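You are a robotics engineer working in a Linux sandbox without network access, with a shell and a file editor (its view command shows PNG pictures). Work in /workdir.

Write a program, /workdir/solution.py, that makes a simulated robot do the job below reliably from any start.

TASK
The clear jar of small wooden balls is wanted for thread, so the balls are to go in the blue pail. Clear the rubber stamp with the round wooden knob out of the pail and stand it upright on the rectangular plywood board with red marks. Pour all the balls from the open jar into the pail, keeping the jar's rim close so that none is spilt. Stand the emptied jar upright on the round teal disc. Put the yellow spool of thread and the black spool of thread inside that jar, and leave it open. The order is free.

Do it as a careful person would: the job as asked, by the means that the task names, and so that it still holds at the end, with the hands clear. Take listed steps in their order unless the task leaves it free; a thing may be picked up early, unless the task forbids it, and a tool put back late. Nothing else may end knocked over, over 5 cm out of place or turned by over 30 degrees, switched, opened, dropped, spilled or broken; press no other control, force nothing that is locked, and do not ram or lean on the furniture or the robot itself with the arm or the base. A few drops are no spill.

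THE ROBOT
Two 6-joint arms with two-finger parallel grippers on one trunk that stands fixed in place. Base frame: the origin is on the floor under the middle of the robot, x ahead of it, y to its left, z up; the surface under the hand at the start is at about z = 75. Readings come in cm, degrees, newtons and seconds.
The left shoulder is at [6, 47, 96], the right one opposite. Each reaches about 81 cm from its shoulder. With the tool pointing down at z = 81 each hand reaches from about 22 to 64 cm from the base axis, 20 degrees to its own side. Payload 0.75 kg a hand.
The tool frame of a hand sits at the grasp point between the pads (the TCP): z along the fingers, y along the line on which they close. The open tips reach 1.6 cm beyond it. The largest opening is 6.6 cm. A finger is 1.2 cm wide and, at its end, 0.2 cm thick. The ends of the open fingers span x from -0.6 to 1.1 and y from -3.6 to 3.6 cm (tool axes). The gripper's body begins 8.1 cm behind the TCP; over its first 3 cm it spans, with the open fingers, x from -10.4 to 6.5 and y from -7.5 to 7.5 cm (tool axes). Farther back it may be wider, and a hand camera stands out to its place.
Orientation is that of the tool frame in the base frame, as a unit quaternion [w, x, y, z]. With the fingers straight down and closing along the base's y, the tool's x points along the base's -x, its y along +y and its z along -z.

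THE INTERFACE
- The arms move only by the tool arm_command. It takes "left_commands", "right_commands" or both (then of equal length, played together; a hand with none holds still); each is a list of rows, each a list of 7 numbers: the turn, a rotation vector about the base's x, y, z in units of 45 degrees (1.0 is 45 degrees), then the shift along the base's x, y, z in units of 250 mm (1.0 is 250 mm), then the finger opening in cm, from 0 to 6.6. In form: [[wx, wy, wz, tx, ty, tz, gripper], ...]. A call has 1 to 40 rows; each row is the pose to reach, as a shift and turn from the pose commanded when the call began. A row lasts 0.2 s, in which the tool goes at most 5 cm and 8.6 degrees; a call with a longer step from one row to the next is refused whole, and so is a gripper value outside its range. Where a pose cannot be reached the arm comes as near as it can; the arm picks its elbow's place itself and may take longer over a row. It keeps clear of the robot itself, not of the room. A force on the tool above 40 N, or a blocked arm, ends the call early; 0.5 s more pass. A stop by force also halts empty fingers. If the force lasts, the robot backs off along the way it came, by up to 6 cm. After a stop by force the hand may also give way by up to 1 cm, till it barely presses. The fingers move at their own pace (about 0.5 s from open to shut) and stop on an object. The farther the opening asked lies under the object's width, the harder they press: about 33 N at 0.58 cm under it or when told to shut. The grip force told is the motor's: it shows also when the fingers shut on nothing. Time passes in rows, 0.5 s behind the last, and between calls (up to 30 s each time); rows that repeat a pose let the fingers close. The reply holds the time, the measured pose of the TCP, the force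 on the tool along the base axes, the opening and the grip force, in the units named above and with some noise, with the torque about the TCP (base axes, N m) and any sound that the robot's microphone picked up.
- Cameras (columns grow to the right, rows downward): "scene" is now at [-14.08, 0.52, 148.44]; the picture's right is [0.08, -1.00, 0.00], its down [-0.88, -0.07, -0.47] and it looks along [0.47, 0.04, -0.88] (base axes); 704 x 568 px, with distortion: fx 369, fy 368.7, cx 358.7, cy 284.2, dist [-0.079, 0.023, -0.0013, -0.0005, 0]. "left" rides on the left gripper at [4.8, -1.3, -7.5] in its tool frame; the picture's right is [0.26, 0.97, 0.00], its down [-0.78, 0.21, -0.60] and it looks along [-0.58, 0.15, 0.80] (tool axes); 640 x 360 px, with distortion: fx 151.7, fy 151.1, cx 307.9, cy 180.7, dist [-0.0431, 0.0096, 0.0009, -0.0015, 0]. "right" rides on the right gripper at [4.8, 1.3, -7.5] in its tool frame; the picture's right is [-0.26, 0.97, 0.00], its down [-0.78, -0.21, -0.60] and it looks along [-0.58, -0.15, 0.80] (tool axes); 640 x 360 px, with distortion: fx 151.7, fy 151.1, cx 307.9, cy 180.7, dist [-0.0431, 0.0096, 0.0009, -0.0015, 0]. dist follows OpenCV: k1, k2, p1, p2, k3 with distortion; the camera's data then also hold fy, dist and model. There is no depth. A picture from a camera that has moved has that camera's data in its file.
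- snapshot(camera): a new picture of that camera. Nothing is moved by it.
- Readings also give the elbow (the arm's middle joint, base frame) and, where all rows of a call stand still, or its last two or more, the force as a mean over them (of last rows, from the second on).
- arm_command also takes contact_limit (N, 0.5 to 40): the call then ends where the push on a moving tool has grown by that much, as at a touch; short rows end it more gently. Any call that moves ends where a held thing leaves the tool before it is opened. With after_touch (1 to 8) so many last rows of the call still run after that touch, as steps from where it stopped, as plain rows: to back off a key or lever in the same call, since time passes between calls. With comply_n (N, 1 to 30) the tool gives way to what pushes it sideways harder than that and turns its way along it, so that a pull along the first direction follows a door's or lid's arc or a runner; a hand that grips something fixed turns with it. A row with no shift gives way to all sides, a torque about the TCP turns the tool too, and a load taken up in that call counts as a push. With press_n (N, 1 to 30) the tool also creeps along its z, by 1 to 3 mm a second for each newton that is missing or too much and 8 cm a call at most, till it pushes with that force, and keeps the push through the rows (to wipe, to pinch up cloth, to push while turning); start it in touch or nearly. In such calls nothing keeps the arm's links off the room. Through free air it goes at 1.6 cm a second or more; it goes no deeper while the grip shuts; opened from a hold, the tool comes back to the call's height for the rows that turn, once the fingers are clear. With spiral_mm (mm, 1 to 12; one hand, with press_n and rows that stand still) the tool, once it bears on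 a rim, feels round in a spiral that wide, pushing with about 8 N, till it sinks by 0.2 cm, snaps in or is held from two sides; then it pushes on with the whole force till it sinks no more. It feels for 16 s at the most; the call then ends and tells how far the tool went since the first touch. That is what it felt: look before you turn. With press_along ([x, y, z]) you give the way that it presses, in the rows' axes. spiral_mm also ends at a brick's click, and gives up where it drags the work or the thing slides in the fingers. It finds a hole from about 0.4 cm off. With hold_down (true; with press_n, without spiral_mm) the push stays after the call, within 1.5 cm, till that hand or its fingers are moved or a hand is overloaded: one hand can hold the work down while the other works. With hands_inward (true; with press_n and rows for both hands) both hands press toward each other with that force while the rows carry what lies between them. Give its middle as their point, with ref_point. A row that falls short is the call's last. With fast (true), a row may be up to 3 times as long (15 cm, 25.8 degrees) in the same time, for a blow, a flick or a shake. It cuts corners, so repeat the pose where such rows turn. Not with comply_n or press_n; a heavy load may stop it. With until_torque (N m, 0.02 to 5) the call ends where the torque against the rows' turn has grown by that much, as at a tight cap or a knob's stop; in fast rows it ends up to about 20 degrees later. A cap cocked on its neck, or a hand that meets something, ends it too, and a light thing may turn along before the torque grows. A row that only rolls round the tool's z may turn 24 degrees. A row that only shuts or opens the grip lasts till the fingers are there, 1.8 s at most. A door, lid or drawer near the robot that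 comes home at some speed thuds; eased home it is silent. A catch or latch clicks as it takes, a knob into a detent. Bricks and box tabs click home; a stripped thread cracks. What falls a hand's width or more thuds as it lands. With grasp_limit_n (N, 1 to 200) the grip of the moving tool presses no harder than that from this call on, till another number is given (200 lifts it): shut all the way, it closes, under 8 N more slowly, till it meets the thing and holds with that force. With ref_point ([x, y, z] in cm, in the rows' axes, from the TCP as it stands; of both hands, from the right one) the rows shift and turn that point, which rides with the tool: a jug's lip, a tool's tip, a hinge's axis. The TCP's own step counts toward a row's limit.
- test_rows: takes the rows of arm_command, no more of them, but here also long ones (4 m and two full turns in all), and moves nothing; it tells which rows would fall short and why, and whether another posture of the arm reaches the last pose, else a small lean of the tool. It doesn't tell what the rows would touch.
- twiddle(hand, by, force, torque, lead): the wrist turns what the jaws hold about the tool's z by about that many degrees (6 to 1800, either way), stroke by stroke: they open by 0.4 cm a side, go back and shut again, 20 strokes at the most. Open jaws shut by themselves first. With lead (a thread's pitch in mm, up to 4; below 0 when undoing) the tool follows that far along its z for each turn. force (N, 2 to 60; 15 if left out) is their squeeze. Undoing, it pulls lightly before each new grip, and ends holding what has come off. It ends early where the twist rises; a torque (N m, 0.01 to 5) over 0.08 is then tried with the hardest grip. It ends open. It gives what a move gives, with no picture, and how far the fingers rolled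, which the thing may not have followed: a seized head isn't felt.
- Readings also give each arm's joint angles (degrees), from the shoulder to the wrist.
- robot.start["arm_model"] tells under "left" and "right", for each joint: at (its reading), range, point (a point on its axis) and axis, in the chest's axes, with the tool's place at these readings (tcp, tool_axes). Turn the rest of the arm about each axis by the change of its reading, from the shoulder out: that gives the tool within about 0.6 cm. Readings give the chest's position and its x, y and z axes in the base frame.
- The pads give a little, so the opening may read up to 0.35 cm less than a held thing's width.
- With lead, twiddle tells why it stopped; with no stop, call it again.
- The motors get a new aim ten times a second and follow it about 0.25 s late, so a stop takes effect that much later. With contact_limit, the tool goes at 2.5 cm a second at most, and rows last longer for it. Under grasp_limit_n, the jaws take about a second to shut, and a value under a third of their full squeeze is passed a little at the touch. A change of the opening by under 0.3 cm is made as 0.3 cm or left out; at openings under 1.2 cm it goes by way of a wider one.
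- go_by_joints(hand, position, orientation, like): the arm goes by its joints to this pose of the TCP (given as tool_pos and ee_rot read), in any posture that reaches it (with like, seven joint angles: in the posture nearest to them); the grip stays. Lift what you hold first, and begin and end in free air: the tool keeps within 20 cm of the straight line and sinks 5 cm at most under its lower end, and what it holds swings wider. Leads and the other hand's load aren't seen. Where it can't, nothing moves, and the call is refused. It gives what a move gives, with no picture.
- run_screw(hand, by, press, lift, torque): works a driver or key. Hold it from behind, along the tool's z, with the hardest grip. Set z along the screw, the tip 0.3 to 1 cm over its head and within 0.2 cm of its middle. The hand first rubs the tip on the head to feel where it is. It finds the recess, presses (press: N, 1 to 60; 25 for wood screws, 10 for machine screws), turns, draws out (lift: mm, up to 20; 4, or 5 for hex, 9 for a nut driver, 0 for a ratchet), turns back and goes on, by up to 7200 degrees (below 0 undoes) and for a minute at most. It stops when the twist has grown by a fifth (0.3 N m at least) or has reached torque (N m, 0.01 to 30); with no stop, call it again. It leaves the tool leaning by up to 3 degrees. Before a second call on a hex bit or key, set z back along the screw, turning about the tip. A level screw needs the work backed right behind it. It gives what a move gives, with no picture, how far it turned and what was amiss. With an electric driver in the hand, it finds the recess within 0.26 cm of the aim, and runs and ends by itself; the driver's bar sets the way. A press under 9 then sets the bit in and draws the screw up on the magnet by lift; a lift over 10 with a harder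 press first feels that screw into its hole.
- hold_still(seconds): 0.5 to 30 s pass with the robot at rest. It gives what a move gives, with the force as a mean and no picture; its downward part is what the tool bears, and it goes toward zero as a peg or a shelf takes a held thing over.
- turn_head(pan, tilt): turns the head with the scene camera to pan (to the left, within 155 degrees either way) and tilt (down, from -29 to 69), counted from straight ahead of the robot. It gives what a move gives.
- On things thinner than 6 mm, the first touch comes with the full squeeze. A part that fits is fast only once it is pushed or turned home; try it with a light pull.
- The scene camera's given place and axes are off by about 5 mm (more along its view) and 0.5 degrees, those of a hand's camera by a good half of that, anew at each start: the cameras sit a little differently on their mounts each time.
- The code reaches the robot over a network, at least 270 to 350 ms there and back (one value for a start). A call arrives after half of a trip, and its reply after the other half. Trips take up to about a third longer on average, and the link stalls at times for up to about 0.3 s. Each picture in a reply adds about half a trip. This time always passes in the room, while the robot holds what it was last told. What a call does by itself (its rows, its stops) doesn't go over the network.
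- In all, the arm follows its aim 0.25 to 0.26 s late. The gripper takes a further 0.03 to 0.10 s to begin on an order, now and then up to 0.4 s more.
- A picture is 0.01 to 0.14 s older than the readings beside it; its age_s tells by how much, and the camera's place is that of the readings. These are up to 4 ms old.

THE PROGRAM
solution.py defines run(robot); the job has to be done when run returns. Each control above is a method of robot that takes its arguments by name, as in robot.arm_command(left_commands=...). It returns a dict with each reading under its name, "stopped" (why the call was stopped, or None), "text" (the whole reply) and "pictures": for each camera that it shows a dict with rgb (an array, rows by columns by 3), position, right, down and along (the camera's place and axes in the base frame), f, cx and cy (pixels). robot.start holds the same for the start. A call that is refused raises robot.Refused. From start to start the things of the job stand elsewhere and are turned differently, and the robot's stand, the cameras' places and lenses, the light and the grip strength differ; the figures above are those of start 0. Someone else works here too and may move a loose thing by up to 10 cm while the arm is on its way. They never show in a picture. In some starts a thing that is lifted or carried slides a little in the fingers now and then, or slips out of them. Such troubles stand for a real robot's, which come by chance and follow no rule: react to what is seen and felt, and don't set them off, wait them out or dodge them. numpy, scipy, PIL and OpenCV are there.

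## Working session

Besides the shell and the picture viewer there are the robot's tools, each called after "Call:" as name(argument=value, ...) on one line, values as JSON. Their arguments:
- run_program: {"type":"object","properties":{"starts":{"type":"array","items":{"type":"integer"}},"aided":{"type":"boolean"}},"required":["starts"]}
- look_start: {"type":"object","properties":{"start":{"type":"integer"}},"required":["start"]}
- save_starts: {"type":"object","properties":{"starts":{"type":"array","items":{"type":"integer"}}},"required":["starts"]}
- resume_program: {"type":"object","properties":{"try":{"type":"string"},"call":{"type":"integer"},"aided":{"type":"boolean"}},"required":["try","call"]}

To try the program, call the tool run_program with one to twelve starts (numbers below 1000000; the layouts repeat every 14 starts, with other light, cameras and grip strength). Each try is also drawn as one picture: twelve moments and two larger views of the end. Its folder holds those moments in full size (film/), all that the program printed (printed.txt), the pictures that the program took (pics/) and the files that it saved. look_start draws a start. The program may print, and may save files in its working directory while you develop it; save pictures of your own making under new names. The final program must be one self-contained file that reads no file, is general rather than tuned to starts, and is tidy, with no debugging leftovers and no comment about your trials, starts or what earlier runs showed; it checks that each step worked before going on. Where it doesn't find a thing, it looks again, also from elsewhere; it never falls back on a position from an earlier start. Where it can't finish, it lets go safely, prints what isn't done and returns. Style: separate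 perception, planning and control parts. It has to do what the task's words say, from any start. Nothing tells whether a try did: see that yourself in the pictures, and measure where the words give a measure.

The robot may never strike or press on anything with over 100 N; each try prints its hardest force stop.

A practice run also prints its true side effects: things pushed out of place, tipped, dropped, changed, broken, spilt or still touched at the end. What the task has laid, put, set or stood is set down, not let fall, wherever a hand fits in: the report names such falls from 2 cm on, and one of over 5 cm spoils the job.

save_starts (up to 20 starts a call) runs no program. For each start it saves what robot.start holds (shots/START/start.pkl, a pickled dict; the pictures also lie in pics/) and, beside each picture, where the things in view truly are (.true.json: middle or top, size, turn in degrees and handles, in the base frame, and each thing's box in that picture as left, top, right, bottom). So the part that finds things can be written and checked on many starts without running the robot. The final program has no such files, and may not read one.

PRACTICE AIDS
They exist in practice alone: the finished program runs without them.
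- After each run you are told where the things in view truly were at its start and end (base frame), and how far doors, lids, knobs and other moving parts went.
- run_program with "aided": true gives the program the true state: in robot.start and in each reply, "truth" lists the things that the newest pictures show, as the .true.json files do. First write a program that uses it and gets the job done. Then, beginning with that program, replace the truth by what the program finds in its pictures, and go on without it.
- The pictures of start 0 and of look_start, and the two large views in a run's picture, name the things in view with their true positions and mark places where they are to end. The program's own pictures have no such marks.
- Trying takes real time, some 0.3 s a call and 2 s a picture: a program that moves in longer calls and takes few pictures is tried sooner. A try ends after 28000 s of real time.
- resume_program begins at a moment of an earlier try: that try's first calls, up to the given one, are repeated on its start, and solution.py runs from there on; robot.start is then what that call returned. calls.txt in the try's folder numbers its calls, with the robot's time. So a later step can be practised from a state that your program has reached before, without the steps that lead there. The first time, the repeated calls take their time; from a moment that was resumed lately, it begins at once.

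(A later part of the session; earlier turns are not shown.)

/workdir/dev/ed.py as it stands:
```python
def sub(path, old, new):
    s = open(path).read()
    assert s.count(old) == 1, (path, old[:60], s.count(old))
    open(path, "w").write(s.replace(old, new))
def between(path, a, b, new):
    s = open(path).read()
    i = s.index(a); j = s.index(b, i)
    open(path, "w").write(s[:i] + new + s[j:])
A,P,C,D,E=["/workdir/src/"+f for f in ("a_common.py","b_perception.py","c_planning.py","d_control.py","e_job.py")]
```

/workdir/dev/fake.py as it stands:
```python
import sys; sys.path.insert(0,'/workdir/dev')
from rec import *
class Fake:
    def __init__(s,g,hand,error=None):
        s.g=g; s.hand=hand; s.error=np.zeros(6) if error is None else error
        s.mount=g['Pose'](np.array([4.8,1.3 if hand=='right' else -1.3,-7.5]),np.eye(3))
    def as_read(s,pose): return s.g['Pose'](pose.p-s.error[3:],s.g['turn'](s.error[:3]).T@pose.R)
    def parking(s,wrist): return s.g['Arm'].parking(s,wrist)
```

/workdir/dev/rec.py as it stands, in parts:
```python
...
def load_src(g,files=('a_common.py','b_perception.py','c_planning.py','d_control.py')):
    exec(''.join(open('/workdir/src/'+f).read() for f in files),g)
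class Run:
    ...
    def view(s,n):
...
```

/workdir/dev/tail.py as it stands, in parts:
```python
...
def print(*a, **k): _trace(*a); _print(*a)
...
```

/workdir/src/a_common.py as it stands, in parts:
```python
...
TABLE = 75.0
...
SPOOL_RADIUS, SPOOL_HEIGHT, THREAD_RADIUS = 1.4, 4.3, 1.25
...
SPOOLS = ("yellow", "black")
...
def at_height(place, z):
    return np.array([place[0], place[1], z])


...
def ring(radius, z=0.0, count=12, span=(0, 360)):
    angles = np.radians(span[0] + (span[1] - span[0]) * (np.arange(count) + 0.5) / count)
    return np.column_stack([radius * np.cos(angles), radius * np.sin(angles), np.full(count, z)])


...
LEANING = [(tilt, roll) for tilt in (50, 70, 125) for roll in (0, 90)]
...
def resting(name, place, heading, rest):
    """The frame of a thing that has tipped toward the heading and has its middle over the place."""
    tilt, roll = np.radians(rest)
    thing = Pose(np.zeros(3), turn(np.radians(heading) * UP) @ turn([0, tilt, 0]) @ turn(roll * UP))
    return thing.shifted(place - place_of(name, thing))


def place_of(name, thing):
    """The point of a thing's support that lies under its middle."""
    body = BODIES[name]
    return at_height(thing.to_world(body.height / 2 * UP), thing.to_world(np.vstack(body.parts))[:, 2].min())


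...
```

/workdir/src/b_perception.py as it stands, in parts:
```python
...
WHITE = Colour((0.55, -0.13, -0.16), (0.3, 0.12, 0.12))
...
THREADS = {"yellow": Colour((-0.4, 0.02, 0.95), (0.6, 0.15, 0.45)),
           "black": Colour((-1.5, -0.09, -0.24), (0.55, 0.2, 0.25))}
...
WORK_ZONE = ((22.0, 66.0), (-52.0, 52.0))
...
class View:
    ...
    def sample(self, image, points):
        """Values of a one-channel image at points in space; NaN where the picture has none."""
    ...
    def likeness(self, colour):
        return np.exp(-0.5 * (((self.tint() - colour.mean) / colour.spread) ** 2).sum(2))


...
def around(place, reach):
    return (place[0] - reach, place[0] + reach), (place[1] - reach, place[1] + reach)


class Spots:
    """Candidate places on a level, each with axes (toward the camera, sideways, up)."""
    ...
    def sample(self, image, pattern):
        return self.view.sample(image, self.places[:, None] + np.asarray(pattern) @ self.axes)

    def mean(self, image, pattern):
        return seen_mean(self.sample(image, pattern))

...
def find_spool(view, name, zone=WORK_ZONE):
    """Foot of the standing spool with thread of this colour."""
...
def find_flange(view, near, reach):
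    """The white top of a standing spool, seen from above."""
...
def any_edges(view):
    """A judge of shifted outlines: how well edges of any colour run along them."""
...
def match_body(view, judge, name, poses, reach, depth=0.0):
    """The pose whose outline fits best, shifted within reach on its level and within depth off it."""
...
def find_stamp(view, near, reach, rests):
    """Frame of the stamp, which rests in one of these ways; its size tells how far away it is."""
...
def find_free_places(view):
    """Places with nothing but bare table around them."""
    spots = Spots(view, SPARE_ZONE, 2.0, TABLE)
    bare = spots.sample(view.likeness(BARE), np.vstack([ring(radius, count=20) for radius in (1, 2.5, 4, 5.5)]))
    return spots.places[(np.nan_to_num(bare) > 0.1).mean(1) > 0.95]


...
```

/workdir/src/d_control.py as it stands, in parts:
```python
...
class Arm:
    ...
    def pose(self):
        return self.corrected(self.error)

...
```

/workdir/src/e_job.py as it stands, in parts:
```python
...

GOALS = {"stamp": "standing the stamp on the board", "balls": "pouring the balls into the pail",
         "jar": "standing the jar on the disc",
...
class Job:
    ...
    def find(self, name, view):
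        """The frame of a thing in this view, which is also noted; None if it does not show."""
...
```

View /tmp/m.png

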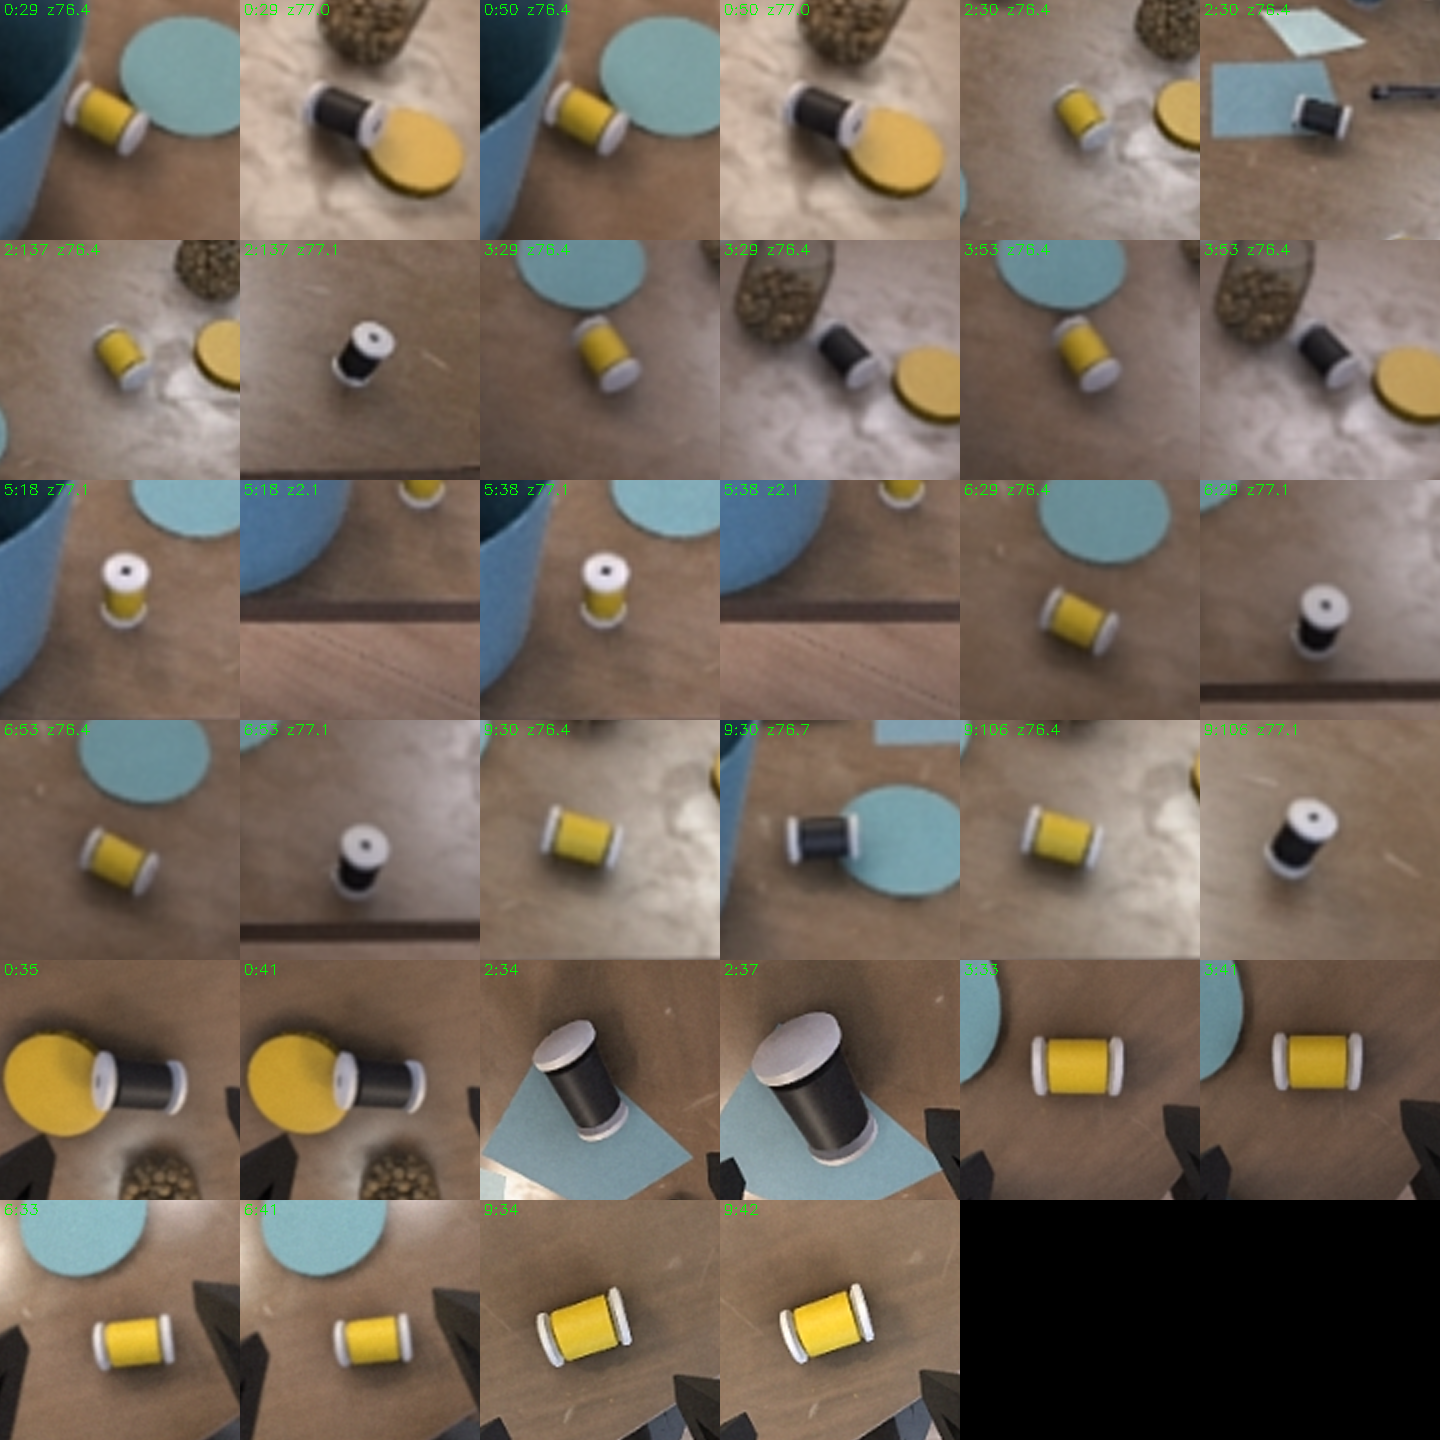

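```bash
cd /workdir && for s in 2 9; do grep -B42 -A8 "^Setback: the right hand was stopped" runs/014_start$s/trace.txt | cut -c1-150 | grep -v "^   \." | tail -36; echo; done
```

```text
#32 t63 raise_up/take/travel r 3 rows d[  0.44   0.26 -10.2 ] g6.0 -> [ 53.53 -19.99  87.39] F[4. 1. 6.] w6.0
#33 t64 raise_up/take/settle r 2 rows d[ 0.09 -0.02 -2.09] g6.0 -> [ 53.6  -20.04  85.19] F[4. 2. 6.] w6.0
#34 raise_up/take/look snapshot right
#35 t66 raise_up/take/settle r 4 rows d[ 0.89  0.24 -5.18] g6.0 -> [ 53.96 -19.96  79.57] F[-15.  -6.   4.] w6.0
#36 t68 raise_up/take/settle r 1 rows d[0.48 0.12 0.38] g6.0 -> [ 54.44 -19.72  79.82] F[-12.  -6.   4.] w6.0
#37 raise_up/take/look snapshot right
#38 t69 raise_up/take/settle r 2 rows d[-0.11 -0.02 -2.87] g6.0 -> [ 54.66 -19.79  77.42] F[-1. -2.  5.] w6.0
#39 t70 raise_up/take/settle r 1 rows d[-0.34 -0.02 -0.47] g6.0 -> [ 54.53 -19.8   77.01] F[4. 2. 5.] w6.0
#40 t71 raise_up/take/settle r 1 rows d[-0.21 -0.01 -0.06] g6.0 -> [ 54.29 -19.76  76.75] F[-3. -1.  4.] w6.0
#41 t72 raise_up/take/settle r 1 rows d[ 0.03 -0.05  0.2 ] g6.0 -> [ 54.24 -19.88  76.7 ] F[-2. -1.  2.] w6.0
#42 t73 raise_up/take/settle r 1 rows d[0.08 0.07 0.25] g6.0 -> [ 54.03 -19.97  76.63] F[-13.  -7.   2.] w6.0
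#43 t75 take/grasp/set_opening r 2 rows d[0. 0. 0.] g0.0 -> [ 54.03 -19.86  76.72] F[-14.  -7.   2.] w1.52
#44 t78 raise_up/take/withdraw r 7 rows d[ 0.    0.   11.89] g0.0 -> [ 53.88 -19.93  86.55] F[-1. -1. -8.] w1.52
#45 t80 raise_up/travel r 11 rows d[-16.79 -26.21   2.06] g0.0 -> [ 37.66 -45.77  90.72] F[12. -1. -5.] w1.52
#46 t82 set_down/sink/settle r 6 rows d[-0.57 -0.37 -9.8 ] g0.0 -> [ 37.19 -46.32  81.95] F[ 3. -2.  7.] w1.52
#47 t84 set_down/sink/settle r 1 rows d[-0.1   0.18 -1.03] g0.0 -> [ 36.88 -46.11  80.77] F[-3.  0.  5.] w1.52
#48 t84 raise_up/set_down/sink r 1 rows d[ 0.21 -0.03 -1.65] g0.0 -> [ 37.26 -46.09  79.28] F[ 3. -0.  6.] w1.52
#49 t86 raise_up/set_down/sink r 1 rows d[-0.17 -0.05 -0.35] g0.0 -> [ 37.14 -46.09  78.86] F[4. 1. 6.] w1.52
#50 t86 raise_up/set_down/sink r 1 rows d[-0.05 -0.05 -0.35] g0.0 -> [ 37.   -46.06  78.49] F[2. 0. 6.] w1.52
#51 t88 raise_up/set_down/sink r 1 rows d[ 0.09 -0.08 -0.35] g0.0 -> [ 37.13 -46.23  78.17] F[ 2. -1.  6.] w1.52
#52 t88 raise_up/set_down/sink r 1 rows d[-0.04  0.09 -0.35] g0.0 -> [ 37.12 -46.24  77.85] F[ 4. -2.  5.] w1.52
#53 t90 raise_up/set_down/sink r 1 rows d[-0.03  0.1  -0.35] g0.0 -> [ 36.93 -46.1   77.43] F[-0. -0.  7.] w1.52
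#54 t90 raise_up/set_down/sink r 1 rows d[ 0.16 -0.04 -0.35] g0.0 -> [ 36.82 -46.07  77.07] F[-9. -0. 11.] w1.52
#55 t92 raise_up/set_down/sink r 1 rows d[ 0.27 -0.07 -0.35] g0.0 -> [ 37.18 -46.02  76.95] F[-9. -0. 19.] w1.52
#56 t93 raise_up/set_down/sink r 1 rows d[-0.09 -0.12 -0.35] g0.0 -> [ 37.21 -46.03  76.94] F[-14.   1.  23.] w1.52
#57 t94 raise_up/set_down/sink r 1 rows d[-0.12 -0.11 -0.35] g0.0 -> [ 37.32 -46.06  76.89] F[-11.   2.  32.] w1.5
#58 t95 raise_up/set_down/sink r 1 rows d[-0.23 -0.08 -0.35] g0.0 -> [ 37.32 -46.05  76.87] F[ 1. -1.  6.] w1.5 stopped in row 1 (right hand): the for
Setback: the right hand was stopped (stopped in row 1 (right hand): the force on the tool passed its limit at 40 N (the readings are from after the st
#59 t99 lay_down/put_back/travel r 15 rows d[16.71 26.19  7.85] g0.0 -> [ 54.33 -20.06  84.83] F[3. 1. 5.] w1.5
#60 t100 set_down/sink/settle r 2 rows d[-0.3   0.2  -2.31] g0.0 -> [ 54.06 -19.88  82.53] F[5. 1. 5.] w1.5
#61 t101 put_back/set_down/sink r 2 rows d[-0.03  0.02 -1.81] g0.0 -> [ 53.93 -19.81  80.71] F[5. 2. 5.] w1.5
#62 t102 put_back/set_down/sink r 1 rows d[ 0.1  -0.05 -0.35] g0.0 -> [ 53.98 -19.78  80.37] F[4. 2. 5.] w1.5
#63 t103 put_back/set_down/sink r 1 rows d[ 0.05 -0.08 -0.35] g0.0 -> [ 53.91 -19.84  79.91] F[-3.  0.  5.] w1.5
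#64 t104 put_back/set_down/sink r 1 rows d[ 0.12 -0.02 -0.35] g0.0 -> [ 53.86 -20.05  79.33] F[-11.  -5.   3.] w1.5
#65 t105 put_back/set_down/sink r 1 rows d[ 0.17  0.19 -0.35] g0.0 -> [ 54.03 -19.94  79.  ] F[-9. -5.  4.] w1.5
#66 t106 put_back/set_down/sink r 1 rows d[ 0.    0.08 -0.35] g0.0 -> [ 54.06 -19.92  78.62] F[-9. -5.  4.] w1.5

#48 t115 raise_up/take/travel r 14 rows d[  2.36   6.28 -24.94] g6.0 -> [ 38.98 -20.38  88.44] F[3. 2. 6.] w6.0
#49 t116 raise_up/take/settle r 2 rows d[ 0.02  0.03 -2.43] g6.0 -> [ 39.02 -20.39  86.03] F[3. 1. 5.] w6.0
#50 raise_up/take/look snapshot right
Setback: the yellow spool is no longer where it was.
#51 t119 recover/withdraw r 3 rows d[0. 0. 5.] g6.0 -> [ 38.65 -20.61  89.04] F[-1. -2. -8.] w6.0
#52 t124 look_around/park/travel r 22 rows d[ -4.98 -15.14  23.51] g6.0 -> [ 34.39 -35.   113.84] F[12.  6. 10.] w6.0
#53 t128 look_around/park/travel r 13 rows d[ -4.71 -12.86  -1.29] g6.0 -> [ 29.63 -48.08 112.83] F[10.  2.  9.] w6.0
#54 look_around/head_view snapshot scene
#55 t138 raise_up/take/travel r 22 rows d[16.89 36.53 -7.94] g6.0 -> [ 46.21 -12.11 104.51] F[-17.  -8.  -6.] w6.0
#56 t140 raise_up/take/travel r 8 rows d[  2.56   5.43 -16.67] g6.0 -> [48.76 -6.62 88.34] F[5. 2. 5.] w6.0
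#57 t142 raise_up/take/settle r 2 rows d[ 0.01 -0.06 -2.5 ] g6.0 -> [48.74 -6.59 85.73] F[6. 2. 4.] w6.0
#58 raise_up/take/look snapshot right
#59 t144 raise_up/take/settle r 4 rows d[ 0.51 -0.09 -5.48] g6.0 -> [49.01 -6.46 80.31] F[3. 1. 5.] w6.0
#60 raise_up/take/look snapshot right
#61 t146 raise_up/take/settle r 2 rows d[ 0.01 -0.19 -3.21] g6.0 -> [49.03 -6.65 77.08] F[2. 1. 4.] w6.0
#62 t147 take/grasp/set_opening r 2 rows d[0. 0. 0.] g0.0 -> [49.02 -6.73 76.81] F[1. 1. 4.] w2.1
#63 t150 raise_up/take/withdraw r 7 rows d[ 0.    0.   11.94] g0.0 -> [48.67 -6.95 86.03] F[-2. -1. -8.] w2.1
#64 t154 raise_up/travel r 19 rows d[ -6.87 -40.25   2.72] g0.0 -> [ 42.39 -46.79  92.25] F[ 4. -1.  5.] w2.1
#65 t156 set_down/sink/settle r 7 rows d[ -0.59  -0.41 -11.24] g0.0 -> [ 41.83 -47.32  80.9 ] F[ 4. -2.  4.] w2.1
#66 t157 raise_up/set_down/sink r 1 rows d[-0.03  0.12 -1.69] g0.0 -> [ 41.73 -47.31  79.16] F[ 4. -2.  5.] w2.1
#67 t158 raise_up/set_down/sink r 1 rows d[ 0.07  0.11 -0.35] g0.0 -> [ 41.69 -47.18  78.68] F[-1. -0.  5.] w2.1
#68 t159 raise_up/set_down/sink r 1 rows d[ 0.11 -0.02 -0.35] g0.0 -> [ 41.84 -47.17  78.39] F[ 1. -1.  4.] w2.1
#69 t160 raise_up/set_down/sink r 1 rows d[-0.04 -0.03 -0.35] g0.0 -> [ 41.85 -47.18  78.08] F[ 3. -2.  4.] w2.1
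#70 t161 raise_up/set_down/sink r 1 rows d[-0.05 -0.02 -0.35] g0.0 -> [ 41.67 -47.08  77.64] F[-5.  2.  4.] w2.1
#71 t162 raise_up/set_down/sink r 1 rows d[ 0.13 -0.12 -0.35] g0.0 -> [ 41.58 -47.01  77.26] F[-7.  2.  6.] w2.1
#72 t164 raise_up/set_down/sink r 1 rows d[ 0.22 -0.19 -0.35] g0.0 -> [ 41.72 -47.15  76.96] F[-11.   4.   6.] w2.1
#73 t164 raise_up/set_down/sink r 1 rows d[ 0.08 -0.05 -0.35] g0.0 -> [ 41.75 -47.21  76.89] F[-17.   4.  13.] w2.1
#74 t166 raise_up/set_down/sink r 1 rows d[ 0.05  0.01 -0.35] g0.0 -> [ 41.86 -47.25  76.86] F[-17.   3.  20.] w2.1
#75 t166 raise_up/set_down/sink r 1 rows d[-0.06  0.05 -0.35] g0.0 -> [ 41.87 -47.25  76.85] F[-11.  -1.  25.] w2.1
#76 t168 set_down/release/set_opening r 2 rows d[0. 0. 0.] g6.6 -> [ 41.81 -47.43  76.92] F[ 5.  1. -2.] w3.28 stopped in row 1 (right hand): the forc
Setback: the right hand was stopped (stopped in row 1 (right hand): the force on the tool passed its limit at 47 N (the readings are from after the st
#77 t170 recover/withdraw r 7 rows d[ 0.    0.   11.83] g6.6 -> [ 41.27 -47.52  87.81] F[-2.  0. -8.] w6.56
#78 t175 look_around/park/travel r 22 rows d[-9.15 -0.27 23.94] g6.6 -> [ 33.12 -47.96 112.78] F[11. -3.  9.] w6.56
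#79 t177 look_around/park/travel r 5 rows d[-3.44  0.1  -1.03] g6.6 -> [ 29.64 -47.78 111.83] F[10. -1.  6.] w6.56
#80 look_around/head_view snapshot scene
#81 t184 raise_up/take/travel r 22 rows d[11.97  2.27 -9.45] g6.0 -> [ 41.2  -45.45 102.9 ] F[2. 1. 6.] w5.96
```

```bash
cd /workdir && python3 - <<'EOF'
import sys; sys.path.insert(0,'/workdir/dev')
from ed import *
between(P,"def find_lying_spool(","def find_free_places(",'''def find_threads(view, name, zone=WORK_ZONE):
    """Places of small patches of this thread's colour with something pale at them, the likeliest first."""
    thread, white = view.likeness(THREADS[name]), view.likeness(WHITE)
    spots = Spots(view, zone, 0.3, TABLE + SPOOL_RADIUS)
    patch = spots.mean(thread, ring(0.8, count=8)) - 2 * spots.mean(thread, ring(3.2, count=16))
    pale = np.nan_to_num([spots.sample(white, ring(radius, count=16)) for radius in (1.9, 2.2, 2.5)]).max((0, 2))
    score, places = np.nan_to_num(patch * np.minimum(0.5 + pale, 1)), []
    while len(places) < 3 and score.max() > 0.25:
        places.append(at_height(spots.places[score.argmax()], TABLE))
        view.scores = getattr(view, "scores", []) + [round(float(score.max()), 2)]
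        score[np.linalg.norm(spots.places - places[-1], axis=1) < 4] = 0
    return places


def find_lying_spool(view, name, near, reach):
    """Frame of the spool with thread of this colour when it lies on its side, seen from near by."""
    view.score = 0
    for place in find_threads(view, name, around(near, reach)):
        poses = [resting(name, at_height(place, near[2]), heading, ON_SIDE) for heading in range(0, 180, 12)]
        match = match_body(view, any_edges(view), name, poses, 1.0, 1.4)
        if match.score > 0.6:
            return match.pose
    return None


''')
EOF
cat > /tmp/tl2.py <<'EOF'
import sys,time; sys.path.insert(0,'/workdir/dev')
from fake import *
load_src(globals()); np.set_printoptions(suppress=True,precision=1)
for s in (0,2,3,5,6,9):
    r=Run(f'/workdir/runs/014_start{s}',globals())
    ns=r.find('head_view')
    for n in ns[2:3]:
        v=r.view(n); tr=r.d['log'][n-1][2]['truth']
        print(s,n,[t['centre'] for t in tr if 'spool' in t['name']])
        for name in SPOOLS:
            v.scores=[]; st=find_spool(v,name); sc=v.score; pl=find_threads(v,name); print('   ',name,'standing',st,round(float(sc),2),'threads',[p[:2] for p in pl],v.scores)
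    for n in r.find('raise_up/take/look'):
        v=r.view(n); tr=r.d['log'][n-1][2]['truth']
        sp=[np.array(t['centre']) for t in tr if 'spool' in t['name']]
        p=min(sp,key=lambda p:np.linalg.norm(p-v.pose.p)); out=[]
        for name in SPOOLS:
            v.scores=[]; th=find_lying_spool(v,name,at_height(p,TABLE),3.5); out.append((name,v.scores,round(float(v.score),2)))
        f=find_flange(v,at_height(p,TABLE+SPOOL_HEIGHT),3.5)
        print('      hand',n,out,'flange',f and (round(f.scale,2),round(f.support,2)),round(float(v.score),2))
EOF
python3 /tmp/tl2.py
```

```text
0 29 [[36.3, -9.3, 76.4], [37.0, -34.0, 77.0]]
    yellow standing None 0.3 threads [array([36.4, -8.2]), array([ 62.2, -45.4])] [0.79, 0.38]
    black standing None 0.37 threads [array([ 37.3, -33.1])] [0.76]
      hand 35 [('yellow', [0.52], 0.55), ('black', [0.56], 0.72)] flange None 0.28
      hand 41 [('yellow', [0.58], 0.56), ('black', [0.57], 0.72)] flange None 0.28
      hand 47 [('yellow', [0.61], 0.61), ('black', [0.57], 0.71)] flange None 0.28
2 30 [[39.5, -24.3, 76.4], [54.4, -19.8, 76.4]]
    yellow standing [ 39.8 -25.8  75. ] 0.56 threads [array([ 40. , -23.8])] [0.74]
    black standing None 0.29 threads [array([ 54.1, -20.2]), array([58. , -0.1])] [0.52, 0.25]
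      hand 34 [('yellow', [], 0.0), ('black', [0.46], 0.77)] flange None 0.27
      hand 37 [('yellow', [], 0.0), ('black', [0.42], 0.75)] flange None 0.32
      hand 84 [('yellow', [], 0.0), ('black', [0.45], 0.8)] flange None 0.27
      hand 86 [('yellow', [], 0.0), ('black', [0.43], 0.79)] flange None 0.29
      hand 111 [('yellow', [], 0.0), ('black', [0.35], 0.83)] flange (np.float64(0.88), np.float64(0.64)) 0.41
      hand 114 [('yellow', [], 0.0), ('black', [0.35], 0.56)] flange None 0.25
3 29 [[37.1, -17.1, 76.4], [42.3, -32.0, 76.4]]
    yellow standing None 0.27 threads [array([ 37.9, -16.9])] [0.69]
    black standing [ 43.6 -32.5  75. ] 0.64 threads [array([ 42.7, -31.9])] [0.67]
      hand 33 [('yellow', [0.52], 0.78), ('black', [], 0.0)] flange None 0.32
      hand 41 [('yellow', [0.6], 0.79), ('black', [], 0.0)] flange None 0.29
      hand 49 [('yellow', [0.55], 0.79), ('black', [], 0.0)] flange None 0.31
5 18 [[40.7, -4.8, 77.1], [78.0, -2.1, 2.1]]
    yellow standing [41.3 -5.1 75. ] 0.74 threads [array([40.9, -4.9])] [0.49]
    black standing None 0.22 threads [array([61.9, -2.8])] [0.26]
6 29 [[34.7, -7.9, 76.4], [30.5, -18.0, 77.1]]
    yellow standing None 0.29 threads [array([32.8, -7.3]), array([ 64.6, -41.5])] [0.68, 0.34]
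    black standing [ 28.8 -17.7  75. ] 0.83 threads [array([ 28.6, -17.8])] [0.52]
      hand 33 [('yellow', [0.52], 0.74), ('black', [], 0.0)] flange None 0.37
      hand 41 [('yellow', [0.52], 0.72), ('black', [], 0.0)] flange None 0.35
      hand 49 [('yellow', [0.47], 0.73), ('black', [], 0.0)] flange None 0.34
9 30 [[40.2, -21.1, 76.4], [48.9, -6.9, 76.7]]
    yellow standing None 0.43 threads [array([ 40. , -19.9]), array([ 42.7, -30.7])] [0.58, 0.28]
    black standing None 0.28 threads [array([47.5, -5.8])] [0.39]
      hand 34 [('yellow', [0.52], 0.77), ('black', [], 0.0)] flange None 0.3
      hand 42 [('yellow', [0.45], 0.77), ('black', [], 0.0)] flange None 0.3
      hand 50 [('yellow', [0.49], 0.76), ('black', [], 0.0)] flange None 0.31
      hand 58 [('yellow', [], 0.0), ('black', [0.36], 0.84)] flange (np.float64(0.76), np.float64(0.65)) 0.39
      hand 60 [('yellow', [], 0.0), ('black', [0.42], 0.71)] flange None 0.19
      hand 84 [('yellow', [], 0.0), ('black', [0.33], 0.78)] flange None 0.29
      hand 86 [('yellow', [], 0.0), ('black', [0.35], 0.76)] flange None 0.28
```

```bash
cd /workdir && python3 - <<'EOF'
import sys; sys.path.insert(0,'/workdir/dev')
from ed import *
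between(P,"def find_lying_spool(","def find_free_places(","")
between(P,"def find_stamp(","def find_threads(",'''def find_body(view, name, near, reach, rests):
    """Frame of the stamp or a spool that rests in one of these ways; its size tells how far away it is."""
    judge, matches = any_edges(view), []
    for rest in rests:
        headings = range(0, (360 if name == "stamp" else 180) - 180 * (rest == UPRIGHT) or 1, 12)
        match = match_body(view, judge, name, [resting(name, near, heading, rest) for heading in headings], reach, 1.4)
        matches.append(match._replace(score=match.score - 0.03 * (rest in LEANING)))
    match = max(matches, key=lambda match: match.score)
    view.score, view.scores = match.score, [round(float(m.score), 2) for m in matches]
    return match.pose if match.score > (0.46 if name == "stamp" else 0.6) else None


''')
EOF
cat > /tmp/tl3.py <<'EOF'
import sys,time; sys.path.insert(0,'/workdir/dev')
from fake import *
load_src(globals()); np.set_printoptions(suppress=True,precision=1)
for s in (0,2,3,5,6,9):
    r=Run(f'/workdir/runs/014_start{s}',globals())
    for n in r.find('take/look'):
        v=r.view(n); tr=r.d['log'][n-1][2]['truth']
        sp=[t for t in tr if 'spool' in t['name']]
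        t=min(sp,key=lambda t:np.linalg.norm(t['centre']-v.pose.p)); p=np.array(t['centre'])
        th=find_body(v,'yellow',at_height(p,TABLE),3.0,[UPRIGHT,ON_SIDE])
        print(s,n,'tilt',t['tilt'],'d %.0f'%np.linalg.norm(p-v.pose.p),v.scores,th and place_of('yellow',th)-at_height(p,TABLE))
r=Run('/workdir/runs/014_start5',globals())
for n in r.find('need/look')[:3]:
    v=r.view(n)
    for name in SPOOLS:
        for p in find_threads(v,name):
            find_body(v,name,p,3.0,[UPRIGHT,ON_SIDE]); print(n,name,p,v.scores)
EOF
python3 /tmp/tl3.py
```

```text
0 6 tilt 0 d 18 [0.84, 0.51] [ 0.7  0.5 -0.8]
0 8 tilt 0 d 13 [0.78, 0.54] [ 0.3  0.6 -0.4]
0 19 tilt 0 d 18 [0.88, 0.58] [0.4 0.6 0. ]
0 21 tilt 0 d 13 [0.8, 0.52] [ 0.7  0.6 -0.4]
0 35 tilt 70 d 17 [0.64, 0.72] [0.7 0.7 0.8]
0 41 tilt 70 d 17 [0.63, 0.72] [0.8 0.7 0.4]
0 47 tilt 70 d 17 [0.73, 0.71] [-2.3 -1.9  1.4]
2 7 tilt 0 d 17 [0.87, 0.53] [ 1.1 -0.  -1.2]
2 9 tilt 0 d 13 [0.81, 0.54] [ 0.6 -0.3 -0.2]
2 20 tilt 0 d 18 [0.89, 0.51] [ 0.8 -0.6  0. ]
2 22 tilt 0 d 13 [0.86, 0.61] [ 0.8 -0.3 -0.2]
2 34 tilt 90 d 16 [0.47, 0.77] [ 1.  -0.1 -0.6]
2 37 tilt 90 d 11 [0.46, 0.76] [1. 0. 0.]
2 84 tilt 90 d 15 [0.52, 0.8] [ 0.9 -0.2 -0.4]
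2 86 tilt 90 d 11 [0.45, 0.79] [ 1.  -0.2  0.2]
2 111 tilt 90 d 14 [0.54, 0.83] [ 1.6 -0.9  1.2]
2 114 tilt 90 d 10 [0.35, 0.83] [ 1.5 -0.8  0.2]
3 6 tilt 0 d 18 [0.86, 0.53] [ 0.6 -0.1 -0.4]
3 8 tilt 0 d 13 [0.82, 0.56] [ 0.6 -0.4 -0.2]
3 19 tilt 0 d 18 [0.88, 0.54] [ 0.4 -0.7  0.2]
3 21 tilt 0 d 13 [0.8, 0.55] [ 0.6 -0.6 -0.2]
3 33 tilt 90 d 18 [0.58, 0.78] [ 0.4 -0.7  0.8]
3 41 tilt 90 d 17 [0.59, 0.79] [ 0.4 -0.8  0. ]
3 49 tilt 90 d 17 [0.58, 0.79] [ 0.5 -0.8  0. ]
5 8 tilt 0 d 17 [0.89, 0.56] [ 0.6 -0.4  0. ]
5 10 tilt 0 d 13 [0.83, 0.61] [ 1.  -0.3 -0.4]
6 7 tilt 0 d 19 [0.81, 0.59] [-1.   0.7 -1.2]
6 9 tilt 0 d 14 [0.8, 0.56] [-1.6  0.2 -0.4]
6 24 tilt 0 d 19 [0.89, 0.61] [-1.7  0.   0.2]
6 26 tilt 0 d 14 [0.75, 0.59] [-1.5  0.1 -0.2]
6 33 tilt 90 d 19 [0.76, 0.73] [-2.   0.1 -0.6]
6 41 tilt 90 d 18 [0.75, 0.72] [-1.7  0.1 -1.2]
6 49 tilt 90 d 18 [0.75, 0.73] [-1.7  0.1 -1.2]
9 7 tilt 0 d 18 [0.88, 0.56] [0.1 1.  0. ]
9 9 tilt 0 d 13 [0.81, 0.53] [ 0.1  1.1 -0.2]
9 20 tilt 0 d 18 [0.9, 0.61] [0.2 1.  0. ]
9 22 tilt 0 d 13 [0.83, 0.6] [ 0.3  1.1 -0.4]
9 34 tilt 90 d 17 [0.68, 0.78] [0.2 0.9 0.2]
9 42 tilt 90 d 17 [0.66, 0.77] [0.3 0.6 0.4]
9 50 tilt 90 d 17 [0.71, 0.76] [0.5 0.8 0. ]
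9 58 tilt 97 d 14 [0.5, 0.85] [ 0.5  1.4 -0.8]
9 60 tilt 97 d 10 [0.22, 0.79] [0.2 1.4 0. ]
9 84 tilt 90 d 17 [0.55, 0.77] [ 0.3  1.2 -0.4]
9 86 tilt 90 d 13 [0.55, 0.75] [0.3 1.2 0. ]
20 yellow [41.2 -5.2 75. ] [0.67, 0.68]
22 yellow [41.2 -5.5 75. ] [0.68, 0.66]
22 black [61.9 -2.8 75. ] [0.24, 0.5]
26 yellow [41.8 -5.2 75. ] [0.66, 0.68]
```

```bash
cd /workdir && sed 's/^for s in (0,2,3,5,6,9):/BODIES["yellow"]=BODIES["black"]=Body(1.4,4.3,[lathe((1.4,0),(1.4,0.35)), lathe((1.25,0.65),(1.25,3.65)), lathe((1.4,3.95),(1.4,4.3))])\nfor s in (0,2,3,5,6,9):/' /tmp/tl3.py > /tmp/tl4.py; python3 /tmp/tl4.py | sort -k4,4n -s
```

```text
22 yellow [41.2 -5.5 75. ] [0.65, 0.57]
20 yellow [41.2 -5.2 75. ] [0.67, 0.61]
26 yellow [41.8 -5.2 75. ] [0.67, 0.6]
22 black [61.9 -2.8 75. ] [0.28, 0.23]
0 6 tilt 0 d 18 [0.81, 0.38] [-0.1  0.6  0.6]
0 8 tilt 0 d 13 [0.78, 0.46] [ 0.4  0.7 -0.6]
0 19 tilt 0 d 18 [0.84, 0.36] [0.5 0.6 0. ]
0 21 tilt 0 d 13 [0.82, 0.45] [ 0.8  0.6 -0.6]
2 7 tilt 0 d 17 [0.87, 0.36] [ 0.4 -0.4  0.2]
2 9 tilt 0 d 13 [0.83, 0.41] [ 0.6 -0.3 -0.2]
2 20 tilt 0 d 18 [0.86, 0.36] [ 0.8 -0.5 -0.2]
2 22 tilt 0 d 13 [0.86, 0.4] [ 0.8 -0.4 -0.2]
3 6 tilt 0 d 18 [0.83, 0.4] [ 0.2 -0.5  0.6]
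3 8 tilt 0 d 13 [0.8, 0.45] [ 0.5 -0.3 -0.2]
3 19 tilt 0 d 18 [0.87, 0.37] [ 0.5 -0.7  0.2]
3 21 tilt 0 d 13 [0.83, 0.39] [ 0.7 -0.7 -0.4]
5 8 tilt 0 d 17 [0.85, 0.39] [ 0.7 -0.4  0.2]
5 10 tilt 0 d 13 [0.85, 0.44] [ 0.9 -0.3 -0.4]
6 7 tilt 0 d 19 [0.8, 0.43] [-1.8  0.1  0.2]
6 9 tilt 0 d 14 [0.79, 0.47] [-1.6  0.1 -0.2]
6 24 tilt 0 d 19 [0.86, 0.35] [-1.6  0.1  0. ]
6 26 tilt 0 d 14 [0.79, 0.42] [-1.5  0.2 -0.2]
9 7 tilt 0 d 18 [0.88, 0.42] [0.  1.  0.4]
9 9 tilt 0 d 13 [0.82, 0.43] [ 0.3  1.1 -0.4]
9 20 tilt 0 d 18 [0.87, 0.35] [0.2 0.9 0.2]
9 22 tilt 0 d 13 [0.84, 0.47] [ 0.4  1.1 -0.4]
0 35 tilt 70 d 17 [0.52, 0.64] [1.  0.7 0. ]
0 41 tilt 70 d 17 [0.52, 0.64] [ 1.2  0.6 -0.6]
0 47 tilt 70 d 17 [0.58, 0.64] [ 1.4  0.4 -1. ]
2 34 tilt 90 d 16 [0.37, 0.78] [ 0.9 -0.1 -0.6]
2 37 tilt 90 d 11 [0.36, 0.81] [0.9 0.  0. ]
2 84 tilt 90 d 15 [0.42, 0.78] [ 0.9 -0.2 -0.4]
2 86 tilt 90 d 11 [0.4, 0.83] [ 0.8 -0.2  0.4]
2 111 tilt 90 d 14 [0.35, 0.87] [ 1.6 -1.   1.2]
2 114 tilt 90 d 10 [0.28, 0.84] [ 1.5 -0.8  0.2]
3 33 tilt 90 d 18 [0.43, 0.89] [ 0.4 -0.6  0.4]
3 41 tilt 90 d 17 [0.49, 0.89] [ 0.4 -0.7 -0.6]
3 49 tilt 90 d 17 [0.47, 0.89] [ 0.4 -0.7 -0.6]
6 33 tilt 90 d 19 [0.77, 0.83] [-1.7  0.1  0.4]
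6 41 tilt 90 d 18 [0.73, 0.82] [-1.3  0.1 -0.6]
6 49 tilt 90 d 18 [0.76, 0.82] [-1.3  0.1 -0.6]
9 34 tilt 90 d 17 [0.59, 0.85] [ 0.1  1.  -0.4]
9 42 tilt 90 d 17 [0.61, 0.81] [ 0.2  0.8 -0.2]
9 50 tilt 90 d 17 [0.65, 0.83] [ 0.4  0.9 -0.6]
9 84 tilt 90 d 17 [0.55, 0.82] [ 0.3  1.2 -0.4]
9 86 tilt 90 d 13 [0.58, 0.81] [0.3 1.2 0. ]
9 58 tilt 97 d 14 [0.4, 0.8] [ 0.5  1.3 -0.8]
9 60 tilt 97 d 10 [0.18, 0.75] [0.2 1.4 0. ]
```

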